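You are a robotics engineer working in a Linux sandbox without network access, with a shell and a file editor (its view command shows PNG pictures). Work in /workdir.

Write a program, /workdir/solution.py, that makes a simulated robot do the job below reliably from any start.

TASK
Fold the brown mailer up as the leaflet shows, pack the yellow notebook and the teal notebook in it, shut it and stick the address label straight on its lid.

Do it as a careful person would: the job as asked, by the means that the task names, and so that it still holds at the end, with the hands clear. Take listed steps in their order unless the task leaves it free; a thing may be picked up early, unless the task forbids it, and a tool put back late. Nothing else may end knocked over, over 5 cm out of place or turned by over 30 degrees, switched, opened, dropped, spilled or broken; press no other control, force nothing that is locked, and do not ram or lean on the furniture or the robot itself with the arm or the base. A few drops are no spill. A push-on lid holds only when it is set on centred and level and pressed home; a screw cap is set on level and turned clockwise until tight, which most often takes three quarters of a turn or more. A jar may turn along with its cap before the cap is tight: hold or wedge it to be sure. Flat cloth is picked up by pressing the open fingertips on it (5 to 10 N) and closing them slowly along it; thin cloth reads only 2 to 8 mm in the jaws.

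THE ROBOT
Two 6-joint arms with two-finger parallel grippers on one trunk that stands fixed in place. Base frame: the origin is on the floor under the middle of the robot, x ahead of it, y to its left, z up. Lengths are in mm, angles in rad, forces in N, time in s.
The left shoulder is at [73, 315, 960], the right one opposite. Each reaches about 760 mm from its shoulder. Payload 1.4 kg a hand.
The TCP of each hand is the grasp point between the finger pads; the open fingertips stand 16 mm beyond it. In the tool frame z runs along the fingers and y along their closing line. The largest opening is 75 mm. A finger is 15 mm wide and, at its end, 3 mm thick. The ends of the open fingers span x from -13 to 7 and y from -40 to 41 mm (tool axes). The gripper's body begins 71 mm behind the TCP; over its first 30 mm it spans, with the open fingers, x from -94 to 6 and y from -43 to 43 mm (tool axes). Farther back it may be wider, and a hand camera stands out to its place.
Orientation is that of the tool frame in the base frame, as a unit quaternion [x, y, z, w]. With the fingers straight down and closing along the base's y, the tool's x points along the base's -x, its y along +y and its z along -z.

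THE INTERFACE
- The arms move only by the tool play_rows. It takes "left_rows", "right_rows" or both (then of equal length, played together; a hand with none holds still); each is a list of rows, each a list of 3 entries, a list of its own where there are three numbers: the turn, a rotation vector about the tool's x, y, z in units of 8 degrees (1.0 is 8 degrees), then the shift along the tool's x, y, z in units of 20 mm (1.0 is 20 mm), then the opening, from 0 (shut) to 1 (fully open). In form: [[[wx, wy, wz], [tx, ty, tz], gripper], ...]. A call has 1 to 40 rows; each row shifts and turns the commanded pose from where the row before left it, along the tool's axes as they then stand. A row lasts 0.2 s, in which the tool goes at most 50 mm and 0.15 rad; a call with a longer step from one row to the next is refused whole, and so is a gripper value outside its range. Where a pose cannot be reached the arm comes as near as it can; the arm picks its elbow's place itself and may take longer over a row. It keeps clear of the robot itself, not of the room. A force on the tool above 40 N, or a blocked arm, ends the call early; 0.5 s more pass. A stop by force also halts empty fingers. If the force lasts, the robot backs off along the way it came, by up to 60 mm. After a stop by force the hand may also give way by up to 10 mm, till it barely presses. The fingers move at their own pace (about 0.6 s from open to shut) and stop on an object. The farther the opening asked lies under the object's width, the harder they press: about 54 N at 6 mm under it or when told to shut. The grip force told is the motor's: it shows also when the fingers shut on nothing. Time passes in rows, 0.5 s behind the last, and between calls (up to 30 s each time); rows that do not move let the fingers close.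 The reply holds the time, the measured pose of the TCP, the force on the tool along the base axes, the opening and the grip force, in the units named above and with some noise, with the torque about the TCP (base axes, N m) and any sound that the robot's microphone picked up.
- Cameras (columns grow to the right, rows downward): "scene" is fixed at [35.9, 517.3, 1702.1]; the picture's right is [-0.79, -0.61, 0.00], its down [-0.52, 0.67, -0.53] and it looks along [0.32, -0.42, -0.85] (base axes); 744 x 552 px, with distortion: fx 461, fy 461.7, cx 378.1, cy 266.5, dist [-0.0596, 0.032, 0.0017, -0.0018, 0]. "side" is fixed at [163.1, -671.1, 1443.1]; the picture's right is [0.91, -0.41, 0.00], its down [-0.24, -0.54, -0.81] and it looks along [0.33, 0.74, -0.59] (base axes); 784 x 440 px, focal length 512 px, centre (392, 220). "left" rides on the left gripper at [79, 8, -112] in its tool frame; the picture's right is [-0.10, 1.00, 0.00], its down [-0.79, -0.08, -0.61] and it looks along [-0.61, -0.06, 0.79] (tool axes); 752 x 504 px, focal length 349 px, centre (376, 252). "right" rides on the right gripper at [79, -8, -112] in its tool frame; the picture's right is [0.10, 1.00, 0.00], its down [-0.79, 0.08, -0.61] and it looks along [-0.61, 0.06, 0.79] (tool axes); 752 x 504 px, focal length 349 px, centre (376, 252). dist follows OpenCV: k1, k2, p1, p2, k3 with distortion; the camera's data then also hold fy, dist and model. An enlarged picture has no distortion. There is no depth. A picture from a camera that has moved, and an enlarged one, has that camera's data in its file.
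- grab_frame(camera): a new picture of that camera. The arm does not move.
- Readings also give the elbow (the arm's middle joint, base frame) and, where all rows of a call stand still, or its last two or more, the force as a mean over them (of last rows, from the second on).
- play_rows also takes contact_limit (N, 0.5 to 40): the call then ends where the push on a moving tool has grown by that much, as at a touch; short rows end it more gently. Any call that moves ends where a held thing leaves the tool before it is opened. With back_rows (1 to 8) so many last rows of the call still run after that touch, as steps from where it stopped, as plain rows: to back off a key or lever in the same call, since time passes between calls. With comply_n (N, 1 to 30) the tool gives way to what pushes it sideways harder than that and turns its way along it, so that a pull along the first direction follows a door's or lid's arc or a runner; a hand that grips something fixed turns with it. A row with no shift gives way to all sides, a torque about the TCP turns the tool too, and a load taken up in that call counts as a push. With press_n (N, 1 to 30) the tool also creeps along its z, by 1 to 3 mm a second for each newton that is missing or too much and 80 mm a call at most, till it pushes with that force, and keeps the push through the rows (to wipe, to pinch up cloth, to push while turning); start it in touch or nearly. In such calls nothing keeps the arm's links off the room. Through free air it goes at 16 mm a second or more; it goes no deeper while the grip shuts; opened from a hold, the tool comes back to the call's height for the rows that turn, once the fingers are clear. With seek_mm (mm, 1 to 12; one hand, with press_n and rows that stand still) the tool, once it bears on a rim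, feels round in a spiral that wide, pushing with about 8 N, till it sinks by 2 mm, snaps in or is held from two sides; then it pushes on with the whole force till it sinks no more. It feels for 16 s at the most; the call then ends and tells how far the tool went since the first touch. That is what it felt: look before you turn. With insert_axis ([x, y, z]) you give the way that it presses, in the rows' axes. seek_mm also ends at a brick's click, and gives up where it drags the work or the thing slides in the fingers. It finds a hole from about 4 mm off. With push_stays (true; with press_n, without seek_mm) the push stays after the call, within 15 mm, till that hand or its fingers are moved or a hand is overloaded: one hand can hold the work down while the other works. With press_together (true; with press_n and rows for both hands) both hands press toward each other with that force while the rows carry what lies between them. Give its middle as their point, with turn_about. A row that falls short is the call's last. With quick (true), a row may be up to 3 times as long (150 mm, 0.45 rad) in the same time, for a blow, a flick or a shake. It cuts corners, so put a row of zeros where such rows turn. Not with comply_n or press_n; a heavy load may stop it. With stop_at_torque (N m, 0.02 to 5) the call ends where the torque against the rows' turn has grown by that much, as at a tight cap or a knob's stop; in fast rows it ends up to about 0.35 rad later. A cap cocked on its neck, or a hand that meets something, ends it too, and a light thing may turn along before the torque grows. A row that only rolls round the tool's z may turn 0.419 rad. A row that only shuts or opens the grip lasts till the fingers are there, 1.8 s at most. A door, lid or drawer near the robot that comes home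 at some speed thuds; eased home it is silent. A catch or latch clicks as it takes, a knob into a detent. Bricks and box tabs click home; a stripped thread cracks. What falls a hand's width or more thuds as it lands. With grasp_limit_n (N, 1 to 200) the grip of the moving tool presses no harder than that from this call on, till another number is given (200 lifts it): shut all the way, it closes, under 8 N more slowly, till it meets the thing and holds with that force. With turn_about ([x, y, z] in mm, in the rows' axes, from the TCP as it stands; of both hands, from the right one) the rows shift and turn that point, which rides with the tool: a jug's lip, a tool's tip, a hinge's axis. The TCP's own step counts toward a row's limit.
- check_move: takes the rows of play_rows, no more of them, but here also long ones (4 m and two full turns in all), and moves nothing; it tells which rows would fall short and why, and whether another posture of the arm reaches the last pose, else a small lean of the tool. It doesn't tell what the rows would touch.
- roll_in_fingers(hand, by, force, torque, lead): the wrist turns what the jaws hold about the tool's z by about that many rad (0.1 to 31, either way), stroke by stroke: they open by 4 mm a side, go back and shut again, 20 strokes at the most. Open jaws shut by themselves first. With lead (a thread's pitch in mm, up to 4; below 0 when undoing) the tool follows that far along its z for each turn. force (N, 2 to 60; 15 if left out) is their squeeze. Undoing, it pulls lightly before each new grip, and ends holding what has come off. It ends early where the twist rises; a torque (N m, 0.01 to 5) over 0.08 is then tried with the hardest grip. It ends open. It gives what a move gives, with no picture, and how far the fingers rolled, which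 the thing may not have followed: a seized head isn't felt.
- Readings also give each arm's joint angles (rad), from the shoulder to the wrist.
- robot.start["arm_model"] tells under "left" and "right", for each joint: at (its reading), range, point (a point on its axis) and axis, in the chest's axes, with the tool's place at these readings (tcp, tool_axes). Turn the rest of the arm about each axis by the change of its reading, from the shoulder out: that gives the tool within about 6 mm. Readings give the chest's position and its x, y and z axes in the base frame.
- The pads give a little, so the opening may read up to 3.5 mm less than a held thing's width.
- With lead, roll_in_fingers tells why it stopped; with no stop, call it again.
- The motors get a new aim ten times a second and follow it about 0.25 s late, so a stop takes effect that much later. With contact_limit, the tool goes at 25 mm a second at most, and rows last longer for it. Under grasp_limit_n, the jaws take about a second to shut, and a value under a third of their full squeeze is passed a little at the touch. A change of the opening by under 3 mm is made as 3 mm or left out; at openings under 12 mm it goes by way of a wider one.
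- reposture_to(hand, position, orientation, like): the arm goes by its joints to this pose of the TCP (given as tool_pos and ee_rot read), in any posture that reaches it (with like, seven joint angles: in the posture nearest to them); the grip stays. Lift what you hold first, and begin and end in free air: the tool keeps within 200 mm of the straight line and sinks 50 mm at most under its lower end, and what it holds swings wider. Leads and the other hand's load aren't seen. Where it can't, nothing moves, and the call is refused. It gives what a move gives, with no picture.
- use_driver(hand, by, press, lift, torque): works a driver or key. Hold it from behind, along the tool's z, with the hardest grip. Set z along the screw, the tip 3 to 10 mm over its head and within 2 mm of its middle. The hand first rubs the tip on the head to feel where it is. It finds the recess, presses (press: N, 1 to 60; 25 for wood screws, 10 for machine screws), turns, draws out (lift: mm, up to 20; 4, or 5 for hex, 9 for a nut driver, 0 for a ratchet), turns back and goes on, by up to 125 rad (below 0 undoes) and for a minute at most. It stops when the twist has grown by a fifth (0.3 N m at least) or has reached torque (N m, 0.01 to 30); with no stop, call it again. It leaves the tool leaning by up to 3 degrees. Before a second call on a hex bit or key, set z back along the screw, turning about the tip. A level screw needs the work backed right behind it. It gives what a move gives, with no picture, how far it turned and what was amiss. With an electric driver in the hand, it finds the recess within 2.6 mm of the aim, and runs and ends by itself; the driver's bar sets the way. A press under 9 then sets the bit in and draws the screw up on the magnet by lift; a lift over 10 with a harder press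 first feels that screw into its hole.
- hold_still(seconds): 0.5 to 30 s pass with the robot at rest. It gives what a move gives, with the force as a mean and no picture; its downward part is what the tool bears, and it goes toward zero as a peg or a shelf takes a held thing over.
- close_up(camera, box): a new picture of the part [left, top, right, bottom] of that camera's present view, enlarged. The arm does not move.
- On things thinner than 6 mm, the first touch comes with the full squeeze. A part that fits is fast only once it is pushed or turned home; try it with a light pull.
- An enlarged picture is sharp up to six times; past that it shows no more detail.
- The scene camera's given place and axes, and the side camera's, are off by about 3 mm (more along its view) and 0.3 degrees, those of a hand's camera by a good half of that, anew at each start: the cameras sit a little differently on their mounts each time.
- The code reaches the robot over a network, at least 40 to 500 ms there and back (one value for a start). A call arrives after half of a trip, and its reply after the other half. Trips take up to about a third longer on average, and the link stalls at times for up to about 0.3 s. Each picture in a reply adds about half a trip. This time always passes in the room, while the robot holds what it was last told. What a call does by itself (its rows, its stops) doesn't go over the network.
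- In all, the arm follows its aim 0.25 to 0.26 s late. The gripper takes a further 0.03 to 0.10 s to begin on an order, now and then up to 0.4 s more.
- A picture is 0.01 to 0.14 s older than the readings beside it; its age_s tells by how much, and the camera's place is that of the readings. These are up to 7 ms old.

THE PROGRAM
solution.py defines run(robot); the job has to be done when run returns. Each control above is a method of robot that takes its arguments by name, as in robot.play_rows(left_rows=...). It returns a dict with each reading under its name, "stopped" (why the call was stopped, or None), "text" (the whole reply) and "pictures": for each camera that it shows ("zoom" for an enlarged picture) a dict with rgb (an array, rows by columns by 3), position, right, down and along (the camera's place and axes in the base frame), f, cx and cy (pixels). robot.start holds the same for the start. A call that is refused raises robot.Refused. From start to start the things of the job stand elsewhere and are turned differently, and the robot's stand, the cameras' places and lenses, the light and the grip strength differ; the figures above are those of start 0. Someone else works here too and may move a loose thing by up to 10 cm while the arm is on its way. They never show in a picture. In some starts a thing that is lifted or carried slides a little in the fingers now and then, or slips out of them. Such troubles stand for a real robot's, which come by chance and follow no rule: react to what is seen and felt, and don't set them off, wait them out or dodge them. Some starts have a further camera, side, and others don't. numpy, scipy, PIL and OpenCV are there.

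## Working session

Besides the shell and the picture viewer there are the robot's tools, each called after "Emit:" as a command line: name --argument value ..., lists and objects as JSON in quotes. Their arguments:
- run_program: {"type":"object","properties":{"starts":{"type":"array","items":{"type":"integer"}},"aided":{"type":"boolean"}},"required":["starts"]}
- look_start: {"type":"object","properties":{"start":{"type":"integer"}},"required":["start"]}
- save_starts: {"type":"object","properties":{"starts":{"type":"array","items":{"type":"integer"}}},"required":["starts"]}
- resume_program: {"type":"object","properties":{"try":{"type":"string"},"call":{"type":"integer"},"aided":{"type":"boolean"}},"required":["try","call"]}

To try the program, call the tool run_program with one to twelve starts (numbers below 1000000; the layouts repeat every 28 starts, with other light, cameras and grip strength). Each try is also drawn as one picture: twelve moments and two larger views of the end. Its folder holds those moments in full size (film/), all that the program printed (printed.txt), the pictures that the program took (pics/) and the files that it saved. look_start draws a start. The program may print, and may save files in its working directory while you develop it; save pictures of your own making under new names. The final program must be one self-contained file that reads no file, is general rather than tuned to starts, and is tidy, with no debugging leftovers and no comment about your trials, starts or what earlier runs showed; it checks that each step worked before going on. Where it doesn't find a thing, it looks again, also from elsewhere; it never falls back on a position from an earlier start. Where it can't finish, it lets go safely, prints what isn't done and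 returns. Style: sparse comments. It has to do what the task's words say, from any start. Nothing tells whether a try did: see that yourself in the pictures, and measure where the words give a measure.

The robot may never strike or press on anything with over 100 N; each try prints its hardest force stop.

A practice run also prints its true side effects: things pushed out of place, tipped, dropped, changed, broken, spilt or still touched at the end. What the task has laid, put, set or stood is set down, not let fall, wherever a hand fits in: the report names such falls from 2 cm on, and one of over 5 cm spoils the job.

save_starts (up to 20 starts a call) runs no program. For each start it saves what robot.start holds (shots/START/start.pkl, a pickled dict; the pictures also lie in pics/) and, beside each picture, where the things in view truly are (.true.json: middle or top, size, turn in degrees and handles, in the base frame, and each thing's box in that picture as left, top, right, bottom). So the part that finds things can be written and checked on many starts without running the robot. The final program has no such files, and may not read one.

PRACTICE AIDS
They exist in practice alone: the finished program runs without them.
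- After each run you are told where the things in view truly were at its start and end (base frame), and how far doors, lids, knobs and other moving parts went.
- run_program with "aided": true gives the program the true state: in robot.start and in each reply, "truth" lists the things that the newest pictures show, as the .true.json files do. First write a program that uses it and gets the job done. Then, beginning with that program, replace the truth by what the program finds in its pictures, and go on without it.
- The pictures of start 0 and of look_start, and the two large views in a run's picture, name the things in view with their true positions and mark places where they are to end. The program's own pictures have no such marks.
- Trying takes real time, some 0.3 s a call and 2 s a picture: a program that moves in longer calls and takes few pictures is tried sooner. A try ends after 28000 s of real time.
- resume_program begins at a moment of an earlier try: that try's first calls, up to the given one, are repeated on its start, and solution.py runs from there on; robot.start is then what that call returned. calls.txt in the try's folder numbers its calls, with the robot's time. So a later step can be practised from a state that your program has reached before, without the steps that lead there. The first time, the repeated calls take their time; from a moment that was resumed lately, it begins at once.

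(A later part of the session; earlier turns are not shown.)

```bash
cd /workdir && cat bench.py
```

```text
BOOK = block((-73, 73), (-4, 4), (-47, 47))
HOLDER = block((-60, 60), (-52, 52), (-1.5, 32))
FEEDER = [block((-60, 60), (-9, 99), (-1.5, 73.5)), block((-50, 50), (-19, -9), (63.5, 73.5))]
LABEL = block((-30, 30), (-42.5, 42.5), (-1, 1))
FRONT, BACK, SIDE = pose(rot(Z * np.pi), -62.5 * Y), pose(None, 62.5 * Y), pose(rot(-Z * np.pi / 2), 98.2 * X)
NOBODY = ([], [])
SHUT = dict(lid=91, tuck=88, wingL=91, wingR=91)


def at(R, p, tip=TIP):
    """The tool pose with orientation R that has a point of the tool at p."""
    return pose(R, np.asarray(p, float) - R @ np.asarray(tip, float))


def up(height):
    return pose(None, height * Z)


def tool(toward, lean, camera):
    """Fingers leaning from straight down toward a bearing, the camera at another bearing (degrees)."""
    a, t, c = np.radians([toward, lean, camera])
    return rot(t * np.array([np.sin(a), -np.cos(a), 0])) @ aim(-Z, [np.cos(c), np.sin(c), 0])


def standing(R, p, opening=0.0):
    """Like at, with the lowest point of the fingers at the height of p."""
    T = at(R, p)
    return up(p[2] - lowest([(f, T @ pose(None, [0, s * 37.5 * opening, 0])) for s in (1, -1) for f in FINGERS[s]])) @ T


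def station(frame, T, opening=0.0, push=0 * Z):
    """A tool pose with its opening and push, given in a frame that may be a mirror image."""
    return frame @ T @ np.diag([1, np.sign(np.linalg.det(frame)), 1, 1]), opening, frame[:3, :3] @ push


def radial(angle):
    """Along a flap folded by an angle about the x axis, and square to it in the way it folds."""
    c, s = np.cos(np.radians(angle)), np.sin(np.radians(angle))
    return np.array([0, c, s]), np.array([0, -s, c])


class Routes:
    """The cheapest ways along which the mailer can slide, on a grid of x, y and yaw."""
    NEXT = np.stack(np.mgrid[-1:2, -1:2, -1:2], -1)
    LENGTHS = np.linalg.norm(NEXT * [15, 15, 26], axis=-1)

    def __init__(self, angles, things, rim, depth, left, x):
        self.grid = np.stack(np.meshgrid(x + np.arange(-90, 181, 15), np.arange(-345, 346, 15), np.arange(0, 360, 10), indexing='ij'), -1)
        self.outline = np.vstack([apply(T, CUT[name][0]) for name, T in panel_poses(np.eye(4), angles).items()])[::4]
        self.rim, free = rim, np.zeros((400, 250), np.uint8)
        free[:int(left / 4) + 200, 30:int(depth / 4)] = 1
        for parts in things:
            cv2.fillConvexPoly(free, cv2.convexHull(np.int32(corners(parts)[:, :2] / 4 + [0, 200])), 0)
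        self.room = 4 * (cv2.distanceTransform(free, cv2.DIST_L2, 5) - cv2.distanceTransform(1 - free, cv2.DIST_L2, 5))
        self.tolls = np.array([self.toll(row) for row in self.grid])
        self.tolls[[0, -1]] = self.tolls[:, [0, -1]] = 1e4

    def toll(self, places):
        """What it costs to come near other things or the table's edge."""
        P = (places[..., :1] + 1j * places[..., 1:2]) + np.exp(1j * np.radians(places[..., 2:])) * (self.outline[:, 0] + 1j * self.outline[:, 1])
        room = self.room[np.clip(P.imag / 4 + 200, 0, 399).astype(int), np.clip(P.real / 4, 0, 249).astype(int)].min(-1)
        overhang = self.rim + 68 - np.minimum(P.real.mean(-1) + 15, places[..., 0])
        return (np.maximum(35 - room, 0) / 6) ** 2 + 20 * np.maximum(5 - room, 0) + (np.maximum(overhang, 0) / 4) ** 2

    def spread(self, place):
        self.costs = np.full(self.tolls.shape, 1e7)
        self.costs.flat[np.linalg.norm(apart(self.grid, place), axis=-1).argmin()] = 0
        for _ in range(60):
            self.costs = np.minimum(self.costs, self.tolls + grey_erosion(self.costs, structure=-self.LENGTHS, mode='wrap'))

    def way_to(self, cell):
        """The poses that lead to a cell, without the start."""
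        way = []
        while self.costs[cell] > 0:
            way.insert(0, placed(self.grid[cell]))
            cells = (cell + self.NEXT.reshape(-1, 3)) % self.costs.shape
            cell = tuple(cells[np.argmin(self.costs[tuple(cells.T)] + np.where(self.LENGTHS > 0, self.LENGTHS, 1e7).ravel())])
        return way


def placed(place):
    return flat_pose(*place[:2], np.radians(place[2]))


def apart(places, place):
    d = places - np.asarray(place, float)
    d[..., 2] = np.degrees(wrap(np.radians(d[..., 2])))
    return d


class Bench:
    """Knows where things stand, and slides the mailer to where the hands have room."""
    FINE = np.r_[0.7, 0.7, 0.5, [1.5] * (len(NAMES) - 1)]

    def __init__(self, robot):
        self.rig = Mover(robot)
        self.eyes = Eyes(self.rig)
        self.B, self.angles, self.loose, self.locked = None, dict.fromkeys(NAMES[1:], 0.0), {}, []
        self.holder, self.feeder, self.waiting = None, None, list(SLOTS)
        self.depth, self.wary = 630.0, False

    def survey(self):
        rig, eyes, views = self.rig, self.eyes, []
        if self.B is None:
            self.B, views = eyes.calibrate()
            self.update()
            self.depth = max(self.depth, corners(rig.things['mailer'])[:, 0].max() + 10)
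            self.widen(rig.things['mailer'])
        views += [eyes.shoot(c) for c in eyes.offsets]
        for hand in HANDS:
            views.append(eyes.scan(hand))
            rig.park(hand)
        rig.rim = rig.rim or table_edge(views)
        self.find_holder(views)
        self.find_feeder(views)
        rig.floor, rig.depth = TABLE, max(self.depth + 25, self.holder[0, 3] + 125, self.feeder[0, 3] + 60)

    def widen(self, parts):
        """The room's wall is some way beyond whatever stands on the table."""
        self.rig.wall = max(self.rig.wall, corners(parts)[:, 1].max() + 45)

    def find(self, what, marks, T, views, *sight):
        """Looks at a thing from new places until two pictures agree on where it is; T is where it was last seen."""
        yaws, fresh = np.arange(0, 360, 6) if T is None else np.degrees(yaw_of(T)) + np.arange(-48, 49, 6), []
        T = locate(views, marks, yaws)[1] if T is None else T
        for attempt in range(8):
            hand = HANDS[attempt % 2 if attempt in (4, 5) else int(T[1, 3] < 0)]
            self.rig.park(other(hand))
            fresh.append(self.eyes.scan(hand, views) if attempt in (4, 5) else self.eyes.regard(hand, T, marks, fresh, *sight))
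            T = locate([*views, *fresh], marks, yaws)[1]
            best = sorted(fresh, key=lambda view: likeness([view], marks, T))[-2:]
            score, T = polish(best, marks, T, (2, 1))
            self.found(what, T, [likeness([v], marks, T) for v in fresh])  #DEV
            if score > 1 and likeness(best[:1], marks, T) > 0.3:
                return T
        raise Stuck(f'the {what} is not in sight')

    def find_holder(self, views=()):
        marks = [mark for colour in self.waiting for mark in book_marks(colour, SLOTS[colour][1])]
        self.holder = self.find('notebook holder', marks, self.holder, views, Y, 0.6)
        self.stock()
        self.widen(self.rig.things['holder'])

    def stock(self, without=None):
        self.rig.things['holder'] = [(HOLDER, self.holder)] + [(BOOK, self.holder @ pose(None, SLOTS[c])) for c in self.waiting if c != without]

    def find_feeder(self, views=()):
        self.feeder = self.find('label', FEEDER_MARKS, self.feeder, views)
        self.rig.things['feeder'] = [(part, self.feeder) for part in FEEDER]

    def update(self):
        coming = {name: middle for name, (_, middle, _) in self.loose.items()}
        self.rig.things['mailer'] = card_solids(self.B, self.angles) + (card_solids(self.B, {**self.angles, **coming}) if coming else [])

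    def closed(self):
        """A lid whose tuck flap isn't behind the front wall springs up farther than this."""
        return bool(self.angles['lid'] > 72)

    def expect(self, **outcomes):
        """Notes the lowest, likeliest and highest angle at which creases will rest after the coming move."""
        self.loose.update(outcomes)
        self.update()

    def tracker(self, views, B, shift, ranges):
        fast = [name + tag for tag in self.locked for name in ('fear', 'bear', 'outer', 'top', 'inner')]
        covered = [name for name in fast if 'ear' in name] + ['wingL', 'wingR', 'tuck'] * self.closed()
        sigma = [0.3 if name in fast + covered else np.ptp(ranges[name]) / 2 if name in ranges else 3 for name in NAMES[1:]]
        return Tracker(views, Tracker.pack(B, self.angles), np.r_[shift, shift, shift / 2, sigma], covered)

    def track(self, views, shift, ranges):
        """The best fit to some views, with its quality; a poor one is tried again from a rough search."""
        fits = []
        for widened in range(3):
            B = self.B
            if widened:
                B = locate(views, mailer_marks(self.angles), np.degrees(yaw_of(B)) + np.arange(-44, 45, 4), B[:2, 3], 140)[1]
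            if widened == 2:
                ranges = {name: (-30, 130) for name in NAMES[1:] if name[-1] not in self.locked or 'wing' in name}
            tracker = self.tracker(views, B, shift, ranges)
            fits.append((tracker.search(ranges) - 0.04 * widened, tracker))
            if max(quality for quality, _ in fits) > (0.72, 0.55, 0)[widened]:
                break
        return max(fits, key=lambda fit: fit[0])

    def look(self, hands=HANDS, shift=6.0):
        """Measures the mailer; each picture is taken from where it tells the most."""
        eyes, ranges = self.eyes, {name: (low, high) for name, (low, _, high) in self.loose.items()}
        self.angles.update({name: middle for name, (_, middle, _) in self.loose.items()})
        tracker, views = self.tracker([], self.B, shift, ranges), []
        middle = corners(card_solids(self.B, self.angles)).mean(0)
        wanted = [0, 1, 2] + [NAMES.index(name) + 2 for name in ranges]
        worth = lambda view: -0.5 * np.log(tracker.foresee(view)[1] + self.FINE ** 2) @ np.where(np.isin(np.arange(len(self.FINE)), wanted), 1, 0.3)
        for attempt in range(5):
            views = views[-2:] + [eyes.peek(hands, middle, worth, views)]
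            if not attempt:
                count, camera = max([(0, '')] + [(tracker.foresee(eyes.preview(c))[0], c) for c in eyes.offsets])
                views += [eyes.shoot(camera, middle, 280)] if count > 50 else []
            quality, fit = self.track(views, shift, ranges)
            sure = np.all(np.diag(fit.spread)[wanted] < 6 * self.FINE[wanted] ** 2) and len(views) > 1
            self.looked(quality, fit, views, sure)  #DEV
            if quality > (0.6 if attempt < 3 else 0.45) and (sure or attempt):
                self.B, angles = fit.unpack(fit.state)
                self.angles.update(angles)
                self.angles.update(SHUT if self.closed() else {})
                self.loose = {}
                return self.update()
            tracker = fit if quality > 0.6 else tracker
        raise Stuck('the mailer is not in sight')

    def approach(self, hand, T, opening):
        """Goes to a pose near the mailer, and makes sure that it has not been moved meanwhile."""
        self.rig.travel(hand, T, opening, rest=2)
        if self.wary and not self.loose:
            self.wary, tracker = False, self.tracker([self.eyes.shoot(hand)], self.B, 2.0, {})
            tracker.fit((5, 4, 3))
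            self.glanced(tracker)  #DEV
            if tracker.found.sum() < 0.4 * (tracker.sought.sum() - 30):
                raise Stuck('the mailer has been moved')

    def put(self, hand, T, opening, force):
        self.approach(hand, up(30) @ T, opening)
        above, touching = (up(4) @ T, opening, 0 * Z), (T, opening, -1.5 * Z)
        self.rig.go(hand, above, above, touching, touching, touching, (T, opening, -force * Z), step=10)

    def lift(self, hand, height=60):
        T = self.rig[hand].true()
        self.rig.go(hand, (T, None, 0 * Z), up(height) @ T, step=15)

    def frame(self, side):
        return self.B @ np.diag([side, 1., 1, 1])

    def settle(self, *options, shun=()):
        """Slides the mailer until the hands have room. Each option is (y, yaw, stations): the place liked best, and
        the (hands, station) that must be possible for the mailer as it stands. Returns the number of the one reached."""
        rig, x, before, known = self.rig, max(400, self.rig.rim + 72), inv(self.B), {}
        routes = Routes(self.angles, [rig.things['holder'], rig.things['feeder'], *shun], rig.rim, self.depth, rig.wall - 15, x)

        def dislike(k, places):
            return 2 * routes.toll(places) + np.abs(apart(places, [x, *options[k][:2]])) @ [1 / 3, 1 / 8, 1 / 1.5]

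        def cramp(k, place):
            if (k, *place) not in known:
                D = placed(place) @ before
                rooms = [max(rig.clearance(h, (D @ T, opening, D[:3, :3] @ push), NOBODY, [], 16) for h in hands) for hands, (T, opening, push) in options[k][2]]
                known[(k, *place)] = sum((16 - room) ** 2 / 4 for room in rooms)
            return known[(k, *place)]

        dislikes = np.array([[dislike(k, row) for row in routes.grid] for k in range(len(options))])
        for moves in range(14):
            here = Tracker.pack(self.B, self.angles)[:3]
            stay, option = min((dislike(k, here) + cramp(k, here), k) for k in range(len(options)))
            routes.spread(here)
            costs, best, goal = dislikes + 0.04 * routes.costs, stay - 10, None
            for i in np.argsort(costs, axis=None)[:400]:
                k, *cell = np.unravel_index(i, costs.shape)
                if costs.flat[i] >= best:
                    break
                cost = costs.flat[i] + cramp(k, routes.grid[tuple(cell)])
                if cost < best:
                    best, goal = cost, tuple(cell)
            print('settle', here, round(stay), '->', goal and routes.grid[goal], round(best), len(known))  #DEV
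            if goal is None or moves > 11 and stay < best + 40:
                return option
            way = routes.way_to(goal) or [placed(routes.grid[goal])]
            self.carry(way) if self.angles['front'] > 70 and self.angles['lid'] < 30 else self.drag(way[:6][-1])
        raise Stuck('the mailer does not get to where the hands have room')

    def drag(self, goal):
        """Slides the mailer toward a pose with two fingertips on it. It follows only in part, and turns only while it slides, so they go in loops."""
        rig, options, force = self.rig, [], 10
        way = [blend(self.B, goal, s) for s in np.linspace(0, 1.25, 6)]
        height = 49.5 if self.closed() else 1.5
        for hand in HANDS:
            for x, y, camera in np.ndindex(3, 6 if self.angles['back'] < 3 else 2, 12):
                T = standing(tool(0, 0, 30 * camera), [40 * x - 40, 40 * y - 20, height], 1.0)
                slack = np.minimum.accumulate([min(rig[hand].slack(B @ T), ((B @ T)[0, 3] - rig.rim - 45) / 100) for B in way])
                n = int(np.sum(slack >= 0.1))
                if n > 1:
                    options.append((n + 2 * min(slack[n - 1], 0.4) - np.hypot(40 * x - 40, 40 * y - 60) / 400, n, hand, T))
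        for _, n, hand, T in sorted(options, key=lambda option: -option[0]):
            moments = [((B @ T, 1, -force * Z), NOBODY, card_solids(B, self.angles, ['floor']) if self.angles['back'] > 60 > self.angles['lid'] else []) for B in way[:n]]
            if all(rig.clearance(hand, *moment) > 6 for moment in moments):
                break
        else:
            raise Stuck('no hand reaches the mailer')
        rig.park(other(hand))
        self.put(hand, self.B @ T, 1, force)
        end = way[n - 1]
        loops = np.ceil(max(280 * abs(wrap(yaw_of(end) - yaw_of(self.B))) - np.linalg.norm((end @ T - self.B @ T)[:3, 3]) - 20, 0) / 130)
        poses = [pose(None, rot(2 * np.pi * loops * s * Z)[0] * min(22, 90 * loops * min(s, 1 - s))) @ blend(self.B, end, s) @ T for s in np.linspace(0, 1, int(10 * loops) + n)]
        rig.go(hand, *[(B, 1, force * (0.42 * unit((B - A)[:3, 3]) - Z)) for A, B in zip(poses, poses[1:])], step=16, rest=2)
        self.note(f'dragged {loops} to {Tracker.pack(end, self.angles)[:3]}', hand)  #DEV
        self.B = blend(self.B, end, 0.72)
        self.update()
        self.lift(hand, 35)
        self.look([hand], 15)

    def carry(self, way):
        """Takes the mailer by its front wall and slides it along as much of a way as one grip allows."""
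        rig, angle = self.rig, self.angles['front']
        way = [self.B] + [way[i] for i in np.unique(np.round(np.linspace(-1, len(way) - 1, 6)[1:]).clip(0).astype(int))]
        grip = lambda x, slant, camera, lean: FRONT @ at(rot(X * np.radians(angle - 90 + lean)) @ tool(0, slant, 180 * (camera > 0)), x * X + 24 * radial(angle + lean)[0])
        for n in range(len(way), 1, -1):
            moments = [(B, rise, card_solids(B, self.angles, ['front'])) for B, rise in [(way[n - 1], 38), (way[0], 38)] + [(B, 0) for B in way[:n]]]
            with contextlib.suppress(Stuck):
                hand, found = rig.either(lambda *x: [((up(rise) @ B @ grip(*x), 0.3, 0 * Z), card) for B, rise, card in moments], [0, 0, 0, 12], [55, 25, 50, 10])
                break
        else:
            raise Stuck('no hand reaches the front wall')
        T = grip(*found)
        self.approach(hand, up(38) @ self.B @ T, 0.5)
        rig.go(hand, self.B @ T)
        rig.jaws(hand, 0, grasp_limit_n=20)
        self.note('gripped', hand)  #DEV
        rig.go(hand, *[B @ T for B in way[1:n]], step=18, rest=2)
        self.B = way[n - 1]
        self.update()
        rig.jaws(hand, 0.5, grasp_limit_n=200)
        rig.go(hand, up(38) @ self.B @ T)
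        self.look([hand])
```

```bash
cd /workdir && cat fold.py
```

```text
def bearing(angle, inward, forward):
    along, square = radial(angle)
    return forward * square - inward * along


def pusher(angle, length, depth, lean, camera=0, x=0.0, slant=0.0, width=0.0):
    """The leading finger behind a flap that is folded about the x axis, reaching in under its edge by depth."""
    along, square = radial(angle)
    gape = np.radians(max(0, 83 - lean - angle))
    p = x * X + (length - depth * np.cos(gape)) * along - (1.5 + depth * np.sin(gape)) * square
    R = rot(-X * np.radians(lean)) @ tool(180, slant, camera)
    T = at(R, p, [0, -(2.5 + width / 2) * np.sign(R[1, 1]), 16])
    return up(max(0, -1.5 - lowest([(FINGERS[s][0], T) for s in (1, -1)]))) @ T


def against(name, P, T):
    """T moved square to a panel at P until the shut fingers touch its outer face."""
    points = apply(inv(P) @ T, np.vstack([TIP] + [f.points for s in (1, -1) for f in FINGERS[s][:2]]))
    near = CARD[name].distance(points * [1, 1, 0]) < 0
    return pose(None, P[:3, 2] * (-1.5 - points[near | (np.arange(len(points)) == 0), 2].max())) @ T


class Folder(Bench):
    """Folds the walls. Moves are laid out for side 1; for side -1 they are mirrored."""
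    # Where the holding hand presses: x, y, bearing of its lean, lean, bearing of its camera; their leeway; its push.
    HOLDS = {'back': ([10, -32, 100, 46, 10], [30, 5, 25, 10, 30], [0, 2, -21]),
             'front': ([50, 10, 200, 22, 0], [35, 20, 90, 20, 80], [0, -4.5, -24]),
             'side': ([-50, -20, 35, 25, 305], [20, 20, 50, 12, 45], [2.5, 0, -18]),
             'lid': ([-42, -10, 55, 34, 290], [15, 15, 35, 14, 45], [2.5, 1, -13])}
    EARS = {'bear': [135, 28, 212, 0.1], 'fear': [130, 22, 208, 0.3]}

    def press(self, side, kind, spot=None):
        x, y, *turn = self.HOLDS[kind][0] if spot is None else spot
        return station(self.frame(side), standing(tool(*turn), [x, y, 15.5 if kind == 'lid' else 1.5]), 0, np.array(self.HOLDS[kind][2]))

    def hold(self, hand, way, best, spread, mates):
        """Presses shut fingers down at way(numbers), clear of the other arm's coming postures and of the card that goes with each."""
        now = self.rig.bodies(other(hand))
        make = lambda *x: [(way(x), *mate) for mate in mates] + [((up(30) @ way(x)[0], 0, 0 * Z), now, [])]
        found = way(self.rig.choose(hand, make, best, spread))
        self.put(hand, found[0], 0, -found[2][2])
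        self.rig.go(hand, found)

    def hold_down(self, hand, side, kind, mates):
        self.hold(hand, lambda spot: self.press(side, kind, spot), *self.HOLDS[kind][:2], mates)

    def card(self, *skip, **angles):
        """The card to keep clear of; the upright lid may be pushed back a little."""
        return card_solids(self.B, {**self.angles, 'back': min(self.angles['back'], 78), **angles}, skip)

    def seen_from(self, side):
        swap = str.maketrans('LR', 'RL') if side < 0 else {}
        return {name.translate(swap): angle for name, angle in self.angles.items()}

    def edge(self, frame, panel, point):
        """Angle and distance of a point of a panel, seen from the crease of a frame."""
        p = apply(inv(frame) @ panel_poses(self.B, self.angles)[panel], point)
        return np.degrees(np.arctan2(p[2], p[1])), np.hypot(*p[1:])

    def touch(self, side, name, point, R, force=0, rise=0, **angles):
        """The station at which shut fingers push on the outer face of a panel."""
        P = panel_poses(np.eye(4), {**self.seen_from(side), **angles})[name]
        T = against(name, P, at(R, apply(P, [*point, -1.5])))
        return station(self.frame(side), up(rise) @ T, 0, force * P[:3, 2])

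    def sweep(self, hand, frame, way, angle, end, force, most, step=16):
        """Pushes a flap round its crease, harder as the finger lags; way(angle, force) is the station there."""
        arm = self.rig[hand]
        for _ in range(int((end - angle) / step) + 5):
            target = min(angle + step, end)
            self.rig.go(hand, way(target, force), step=8)
            goal, tip = (apply(inv(frame) @ T, TIP) for T in (arm.goal, arm.bent()))
            lag = np.degrees(wrap(np.arctan2(goal[2], goal[1]) - np.arctan2(tip[2], tip[1])))
            self.note(f'sweep {target:.0f} lag {lag:.0f} rho {np.hypot(*tip[1:]):.0f}/{np.hypot(*goal[1:]):.0f} R {force:.1f}')  #DEV
            angle, force = target - lag, np.clip(force + 0.002 * lag * np.hypot(*goal[1:]), 0, most)
            if target == end and lag < 3:
                break

    def pry_way(self, frame, length, x, slant=0.0):
        """Stations at which the pad of an open finger bears on the cut edge of a flap."""
        def way(angle, force=0, inward=0, away=0 * Z):
            along, square = radial(angle)
            T = at(rot(-X * np.radians(8)) @ tool(180, slant, 0), x * X + length * along - 1.5 * square + away, TIP - 37.5 * Y)
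            return station(frame, T, 1, bearing(angle, inward, force))
        return way

    def pry(self, hand, side, way, tops, force):
        """Lifts a flat flap by friction: a little, so that the pad can get below its edge, then far enough to leave a set."""
        rig = self.rig
        rig.travel(hand, way(0, 0, 0, [0, 8, 25])[0], 1)
        rig[hand].tip = TIP - 37.5 * side * Y
        for top in tops:
            rig.go(hand, way(0, 0, 0, [0, 8, 4]), way(0, -5, 0, [0, 8, 0]), step=7, rest=1)
            rig.go(hand, way(0, -4, 3, [0, 8, 0]), *[way(0, -4, 7.5)] * 2, way(0, -4, 6.5), way(0, 0, 6.5), step=5, rest=1)
            arc = np.linspace(0, top, int(top / 6) + 1)[1:]
            rig.go(hand, *[way(angle, force * min(1, angle / 15), np.interp(angle, [16, 28], [6.5, 3.5])) for angle in arc], step=10, rest=8)
            self.note('pried', hand)  #DEV
            rig.go(hand, way(0.4 * top, 0, 2), way(0.4 * top), way(0.4 * top, 0, 0, [0, 12, 0]), step=14)
        rig.go(hand, way(0.4 * top, 0, 0, [0, 12, 30]), step=14)
        rig[hand].tip = TIP

    def pinch_way(self, side, x, tilt, width=60, force=22, inward=0):
        T = at(tool(-90, tilt, 0), [x, 0.5 * width - 77, 1.5], TIP - width / 2 * Y)
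        return station(self.frame(side), T, width / 75, inward * Y - force * Z)

    def back_way(self, side, length=212.5, first=10):
        def way(angle, force, inward=0, away=0 * Z):
            T = pusher(angle, length, np.interp(angle, [60, 85, 105, 130], [first, 40, 75, 174]), np.interp(angle, [0, 30, 90], [10, 20, 35]), 0, 20)
            return station(self.frame(side) @ BACK, pose(None, away) @ T, 0, bearing(angle, inward, force))
        return way

    def front_way(self, side, depth=10):
        def way(angle, force, away=0 * Z):
            T = pusher(angle, 48, np.interp(angle, [60, 90], [depth, 10]), np.interp(angle, [20, 140], [18, 30]), 180, 40, -10)
            return station(self.frame(side) @ FRONT, pose(None, away) @ T, 0, bearing(angle, 0 if np.any(away) else np.interp(angle, [25, 60], [5, 0]), force))
        return way

    def lay_crosswise(self):
        """Lays the mailer with its lid toward one arm and its front toward the other; returns the side that this makes."""
        options = []
        for side in (1, -1):
            near, far, back, front = [HANDS[side < 0]], [HANDS[side > 0]], self.back_way(side), self.front_way(side)
            stations = [(far, self.pry_way(self.frame(side) @ BACK, 212.5, 20)(0)), (far, back(10, 0, 0, [0, 18, 0])), (far, back(50, 2)),
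                        (far, back(105, 2)), (far, back(155, 10)), (near, self.press(side, 'back')), (near, front(20, 0, [0, 12, 0])),
                        (near, front(150, 7)), (far, self.press(side, 'front')), (HANDS, self.pinch_way(side, 40, 28))]
            options.append((105 * side, 90 + 80 * side, stations))
        return (1, -1)[self.settle(*options)]

    def pry_front(self):
        """One finger stands on the floor while the other squeezes the wall's edge and tips it up."""
        rig, side = self.rig, self.lay_crosswise()
        card = self.card('floor', 'front', 'outerL', 'outerR', 'fearL', 'fearR') if self.angles['back'] > 30 else []
        hand, (x, top) = rig.either(lambda x, top: [(self.pinch_way(side, x, tilt), card) for tilt in (0, top)], [50, 28], [28, 4])
        way = lambda *rest: self.pinch_way(side, x, *rest)
        self.approach(hand, up(25) @ way(-3, 75)[0], 1)
        self.expect(front=(-3, 20, 45))
        rig[hand].tip = TIP - 22 * side * Y
        rig.go(hand, (up(4) @ way(-3, 75)[0], 1, 0 * Z), way(-3, 75, 22, 4), step=10)
        rig.jaws(hand, 0.7, grasp_limit_n=19)
        rig[hand].tip = TIP - 45 * side * Y
        T, _, push = way(top, 66, 21, 4)
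        rig.go(hand, (T, 0.7, push), turn=0.065)
        self.note(f"pried {rig.reply[hand + '_grasp_force']}", hand)  #DEV
        rig.go(hand, way(top, 75, 0), up(18) @ way(top, 75)[0], up(50) @ way(-3, 75)[0], grasp_limit_n=200)
        rig[hand].tip = TIP

    def fold_back(self):
        """Sweeps the lid up and over, and holds the back wall bent past upright, since it springs back."""
        rig, side = self.rig, self.lay_crosswise()
        hand, way = HANDS[side > 0], self.back_way(side)
        rig.park(other(hand))
        rig.travel(hand, way(self.angles['back'], 0, 0, [0, 20, 110])[0], 1)
        mates = [(rig.bodies(hand, way(angle, force)), self.card('floor', back=min(angle, 143))) for angle, force in ((155, 10), (110, 2))]
        self.hold_down(other(hand), side, 'back', mates)
        for attempt in range(5):
            frame = self.frame(side) @ BACK
            start, length = self.edge(frame, 'tuck', [0, 275, 0])
            if start > 3:
                break
            if attempt == 4:
                raise Stuck('the lid does not come up')
            self.expect(back=(-3, 6, 20), lid=(-4, 3, 15))
            self.pry(hand, side, self.pry_way(frame, 212.5, 20), (10, 36), 1.3)
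            self.look([hand])
        way = self.back_way(side, length, np.clip(length * np.sin(np.radians(start)) - 3, 4, 18))
        rig.travel(hand, way(start, 0, 0, [0, 18, 30])[0], 0)
        self.expect(back=(0, 86, 100), lid=(-8, 5, 70), bearL=(-45, -10, 10), bearR=(-45, -10, 10))
        rig.go(hand, way(start, 0, 0, [0, 18, 0]), way(start, 0), step=10)
        self.note('under', hand, other(hand))  #DEV
        self.sweep(hand, frame, way, start, 105, 1.3, 2.4, step=20)
        rig.go(hand, *[way(angle, force, 0.7 * force) for angle, force in ((110, 1.9), (117, 2.6), (124, 3.8), (130, 5.5))], step=10, rest=1)
        self.sweep(hand, frame, way, 130, 155, 6, 12, step=12)
        rig.wait(10)
        self.note('over', hand, other(hand))  #DEV
        rig.go(hand, way(130, 3), *[way(angle, 0) for angle in (118, 105, 90)], way(90, 0, 0, [0, 30, 60]), step=16)
        self.lift(other(hand))

    def fold_front(self):
        if self.angles['front'] < 10:
            return self.pry_front()
        rig, side = self.rig, self.lay_crosswise()
        hand, start = HANDS[side < 0], self.angles['front']
        way = self.front_way(side, np.clip(48 * np.sin(np.radians(start)) - 3, 4, 12))
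        rig.park(other(hand))
        rig.travel(hand, way(start, 0, [0, 40, 70])[0], 0)
        mates = [(rig.bodies(hand, way(angle, 7)), self.card('floor', 'outerL', 'outerR', front=angle)) for angle in (150, 20, 50, 90, 130)]
        self.hold_down(other(hand), side, 'front', mates)
        rig.travel(hand, way(start, 0, [0, 12, 20])[0], 0)
        self.expect(front=(0, 86, 100), fearL=(-45, -10, 10), fearR=(-45, -10, 10))
        rig.go(hand, way(start, 0, [0, 12, 0]), way(start, 0), step=5)
        self.note('touch', hand, other(hand))  #DEV
        self.sweep(hand, self.frame(side) @ FRONT, way, start, 155, 5, 12)
        rig.wait(8)
        self.note('over', hand, other(hand))  #DEV
        rig.go(hand, way(130, 3), way(105, 0), way(82, 0), way(82, 0, [0, 15, 40]), step=15)
        self.lift(other(hand))

    def ear_way(self, side, name, toward, lean, camera, turn):
        sign = 1 if name == 'bear' else -1
        return lambda angle, *push: self.touch(side, name + 'R', (135, 86 * sign), tool(toward, lean, camera - sign * turn * angle), *push, **{name + 'R': angle})

    def flap_way(self, side, first=10):
        def way(angle, force, away=0 * Z):
            width = np.interp(angle, [50, 90], [0, 52])
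            lean, slant = np.interp(angle, [10, 40, 90, 160], [14, 20, 20, 0]), np.interp(angle, [10, 70], [12, 33])
            T = pusher(angle, 101, np.interp(angle, [50, 90], [first, 15]), lean, 0, np.interp(angle, [10, 80], [30, 4]), slant, width)
            return station(self.frame(side) @ SIDE, pose(None, away) @ T, width / 75, bearing(angle, 0, force))
        return way

    def roll_way(self, side, angle, force, outward=0, away=0 * Z):
        T = pusher(angle, 53, np.interp(angle, [90, 180], [13, 16]), np.interp(angle, [90, 160], [20, 0]), 0, 4, 33, 52)
        return station(self.frame(side) @ SIDE @ up(48), pose(None, away) @ T, 52 / 75, bearing(angle, outward, force))

    def wipe_way(self, side, height, force=0, inner=None, tilt=0.0):
        inner, outer = inner or np.interp(height, [30, 52], [-26, -35]), np.interp(height, [36, 45], [3, 15]) + 0.6 * tilt
        T = at(rot(X * np.radians(tilt)) @ tool(180, 33, 0), [4, (inner + outer) / 2, height])
        return station(self.frame(side) @ SIDE, T, (outer - inner) / 75, -force * Z - np.interp(height, [25, 45], [0, 1]) * Y)

    def fold_side(self, side):
        """Turns a side's ears in, raises its wall and rolls it over them, while the other hand holds the floor."""
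        rig, hand, tag = self.rig, HANDS[side > 0], 'LR'[side > 0]
        rolling = lambda: [self.roll_way(side, 185, 5), self.wipe_way(side, 12, 5), self.roll_way(side, 120, 5), self.wipe_way(side, 12, 3, -9, 15)]
        stations = [self.pry_way(self.frame(side) @ SIDE, 101, 40, 8)(0, -4, 6.5, [0, 8, 0]), self.flap_way(side)(10, 0, [0, 15, 0]), *rolling()[:2]]
        stations += [self.ear_way(side, name, *best)(angle, 1.5) for name, best in self.EARS.items() for angle in (-20, 148)]
        self.settle((15 * side, -90, [([hand], s) for s in stations] + [([other(hand)], self.press(side, 'side'))]))
        rig.clear()
        mate, ears = rig.bodies(other(hand), self.press(side, 'side')), {}
        for name, best in self.EARS.items():
            card = self.card(name + tag, 'floor', back=self.angles['back'])
            make = lambda *x: [(self.ear_way(side, name, *x)(angle, 1.5), mate, card) for angle in (148, self.angles[name + tag] - 20, 40, 100)]
            if self.angles['outer' + tag] < 30:
                ears[name] = rig.choose(hand, make, best, [25, 9, 16, 0.2])
        stations = rolling() + [self.ear_way(side, name, *x)(angle, 1.5) for name, x in ears.items() for angle in (148, 90)]
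        card = self.card('floor', back=self.angles['back']) + ([] if self.locked else self.card('floor', back=92, lid=self.angles['lid'] + 8))
        self.hold_down(other(hand), side, 'side', [(rig.bodies(hand, s), card) for s in stations])
        for attempt in range(5):
            low = [name for name in ears if self.angles[name + tag] < 75]
            if low and attempt > 2:
                raise Stuck('an ear does not stay in')
            for name in low:
                self.fold_ear(hand, name + tag, self.ear_way(side, name, *ears[name]))
            if not low:
                if self.locked or not ears or min(self.angles['front'], self.angles['back']) > 83.5 - attempt:
                    break
                self.straighten(side)
            self.look([hand])
        self.raise_side(side)
        self.lock_side(side)
        self.lift(other(hand), 70)

    def fold_ear(self, hand, name, way):
        rig, behind = self.rig, self.angles[name] - 20
        rig.travel(hand, way(behind, 0, 45)[0], 0)
        wall = PANELS[name][0]
        self.expect(**{name: (-30, 85, 115), wall: tuple(self.angles[wall] + np.array([-12, -3, 5]))})
        rig.go(hand, way(behind), *[way(angle, 1.1) for angle in np.linspace(behind + 20, 145, 10)], step=9, rest=1)
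        rig.wait(5)
        self.note('ear', hand)  #DEV
        rig.go(hand, way(125, 0.5), way(100, 0), way(100, 0, 55), step=15)

    def straighten(self, side):
        """Pushes the long walls upright, so that their ears don't stand in the way of the side wall."""
        rig, hand, now = self.rig, HANDS[side > 0], self.angles
        mate = rig.bodies(other(hand))
        for wall, name, point, before, after, force in (
                ('front', 'front', (62, -99), dict(front=now['front'] - 16), dict(front=91), 3.5),
                ('back', 'tuck', (55, 262), dict(back=now['back'] - 5), dict(back=92, lid=now['lid'] + 8), 0.8)):
            if now[wall] > 86:
                continue
            way = lambda R, *push, **angles: self.touch(side, name, point, R, *push, **angles)
            moments = ((0, 30, before), (force, 0, after), (0, 0, before))
            make = lambda *x: [(way(tool(*x), *push, **angles), mate, card_solids(self.B, {**now, **angles}, [name])) for *push, angles in moments]
            R = tool(*rig.choose(hand, make, [90, 20, 240], [70, 20, 80]))
            rig.travel(hand, way(R, 0, 30, **before)[0], 0)
            self.expect(**{wall: (now[wall] - 5, 87, 95)})
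            rig.go(hand, way(R, **before), way(R, force, **after), step=7, rest=4)
            self.note('straight', hand)  #DEV
            rig.go(hand, way(R, **before), way(R, 0, 30, **before), step=10)

    def raise_side(self, side):
        rig, hand, tag = self.rig, HANDS[side > 0], 'LR'[side > 0]
        for attempt in range(5):
            frame = self.frame(side) @ SIDE
            start, _ = self.edge(frame, 'inner' + tag, [199.2 * side, 0, 0])
            if start > 5:
                break
            if attempt == 4:
                raise Stuck('a side flap does not come up')
            self.expect(**{'outer' + tag: (-3, 10, 28)})
            self.pry(hand, side, self.pry_way(frame, 101, 40, 8), (14, 38), 1.7)
            self.look([hand])
        outcome = {'outer' + tag: (0, 89, 95), 'top' + tag: (0, 80, 100), 'inner' + tag: (0, 95, 115)}
        if self.angles['top' + tag] + self.angles['inner' + tag] > 45:  # a flap that is already curled is met lower down
            rig.travel(hand, *self.roll_way(side, 165, 0, 0, [0, 100, 25])[:2])
            self.expect(**outcome)
            rig.go(hand, self.roll_way(side, 165, 0, 0, [0, 100, -4]), self.roll_way(side, 165, 1, 2, [0, 30, -4]), step=8)
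        else:
            way = self.flap_way(side, np.clip(101 * np.sin(np.radians(start)) - 3, 4, 15))
            rig.travel(hand, *way(start, 0, [0, 15, 30])[:2])
            self.expect(**outcome)
            rig.go(hand, way(start, 0, [0, 15, 0]), way(start, 0), step=10)
            self.note('under', hand, other(hand))  #DEV
            self.sweep(hand, frame, way, start, 90, 1.8, 4, step=20)
            rig.go(hand, *[self.roll_way(side, *moment) for moment in ((90, 2), (120, 2.7), (150, 3))], step=7)
        rig.go(hand, self.roll_way(side, 170, 3, -0.5), self.roll_way(side, 180, 3, -1), step=7, rest=1)
        self.note('rolled', hand)  #DEV

    def lock_side(self, side):
        """Wipes the inner wall down, and pinches and tilts the double wall until its tabs click."""
        rig, hand, tag, clicks = self.rig, HANDS[side > 0], 'LR'[side > 0], self.rig.clicks
        rig.go(hand, *[self.wipe_way(side, height, 3) for height in (52, 44, 34, 22, 12)], self.wipe_way(side, 12, 1), step=6, rest=1)
        self.note('wiped', hand)  #DEV
        rig.jaws(hand, 0, grasp_limit_n=25)
        for tilt, force in ((0, 0), (0, -3), (6, 0), (12, 5), (12, 12), (17, 3), (20, 10)):
            rig.go(hand, (self.wipe_way(side, 12, 0, -9, tilt)[0], 0, -force * Z), rest=3)
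            self.note(f'tilt {tilt} {force}', hand)  #DEV
            if rig.clicks > clicks and tilt >= 12:
                break
        rig.go(hand, (self.wipe_way(side, 12, 0, -9)[0], 0, 0 * Z))
        rig.jaws(hand, 0.5, grasp_limit_n=200)
        ridge = lambda height, force=0: station(self.frame(side) @ SIDE, standing(tool(180, 33, 0), [4, -3.4, height]), 0, -force * Z)
        rig.go(hand, ridge(62)[0], step=14)
        rig.jaws(hand, 0)
        rig.go(hand, ridge(50), ridge(49.5, 14), rest=8)
        self.note('ridge', hand)  #DEV
        rig.go(hand, ridge(50), ridge(100), step=15)
        if rig.clicks > clicks:
            self.locked.append(tag)
            self.loose = {}
            self.angles.update({name + tag: angle for name, angle in dict(fear=89.5, bear=89.5, outer=89.4, top=86.5, inner=92.7).items()})
            self.expect(front=(80, 89, 95), back=(80, 89, 95))
```

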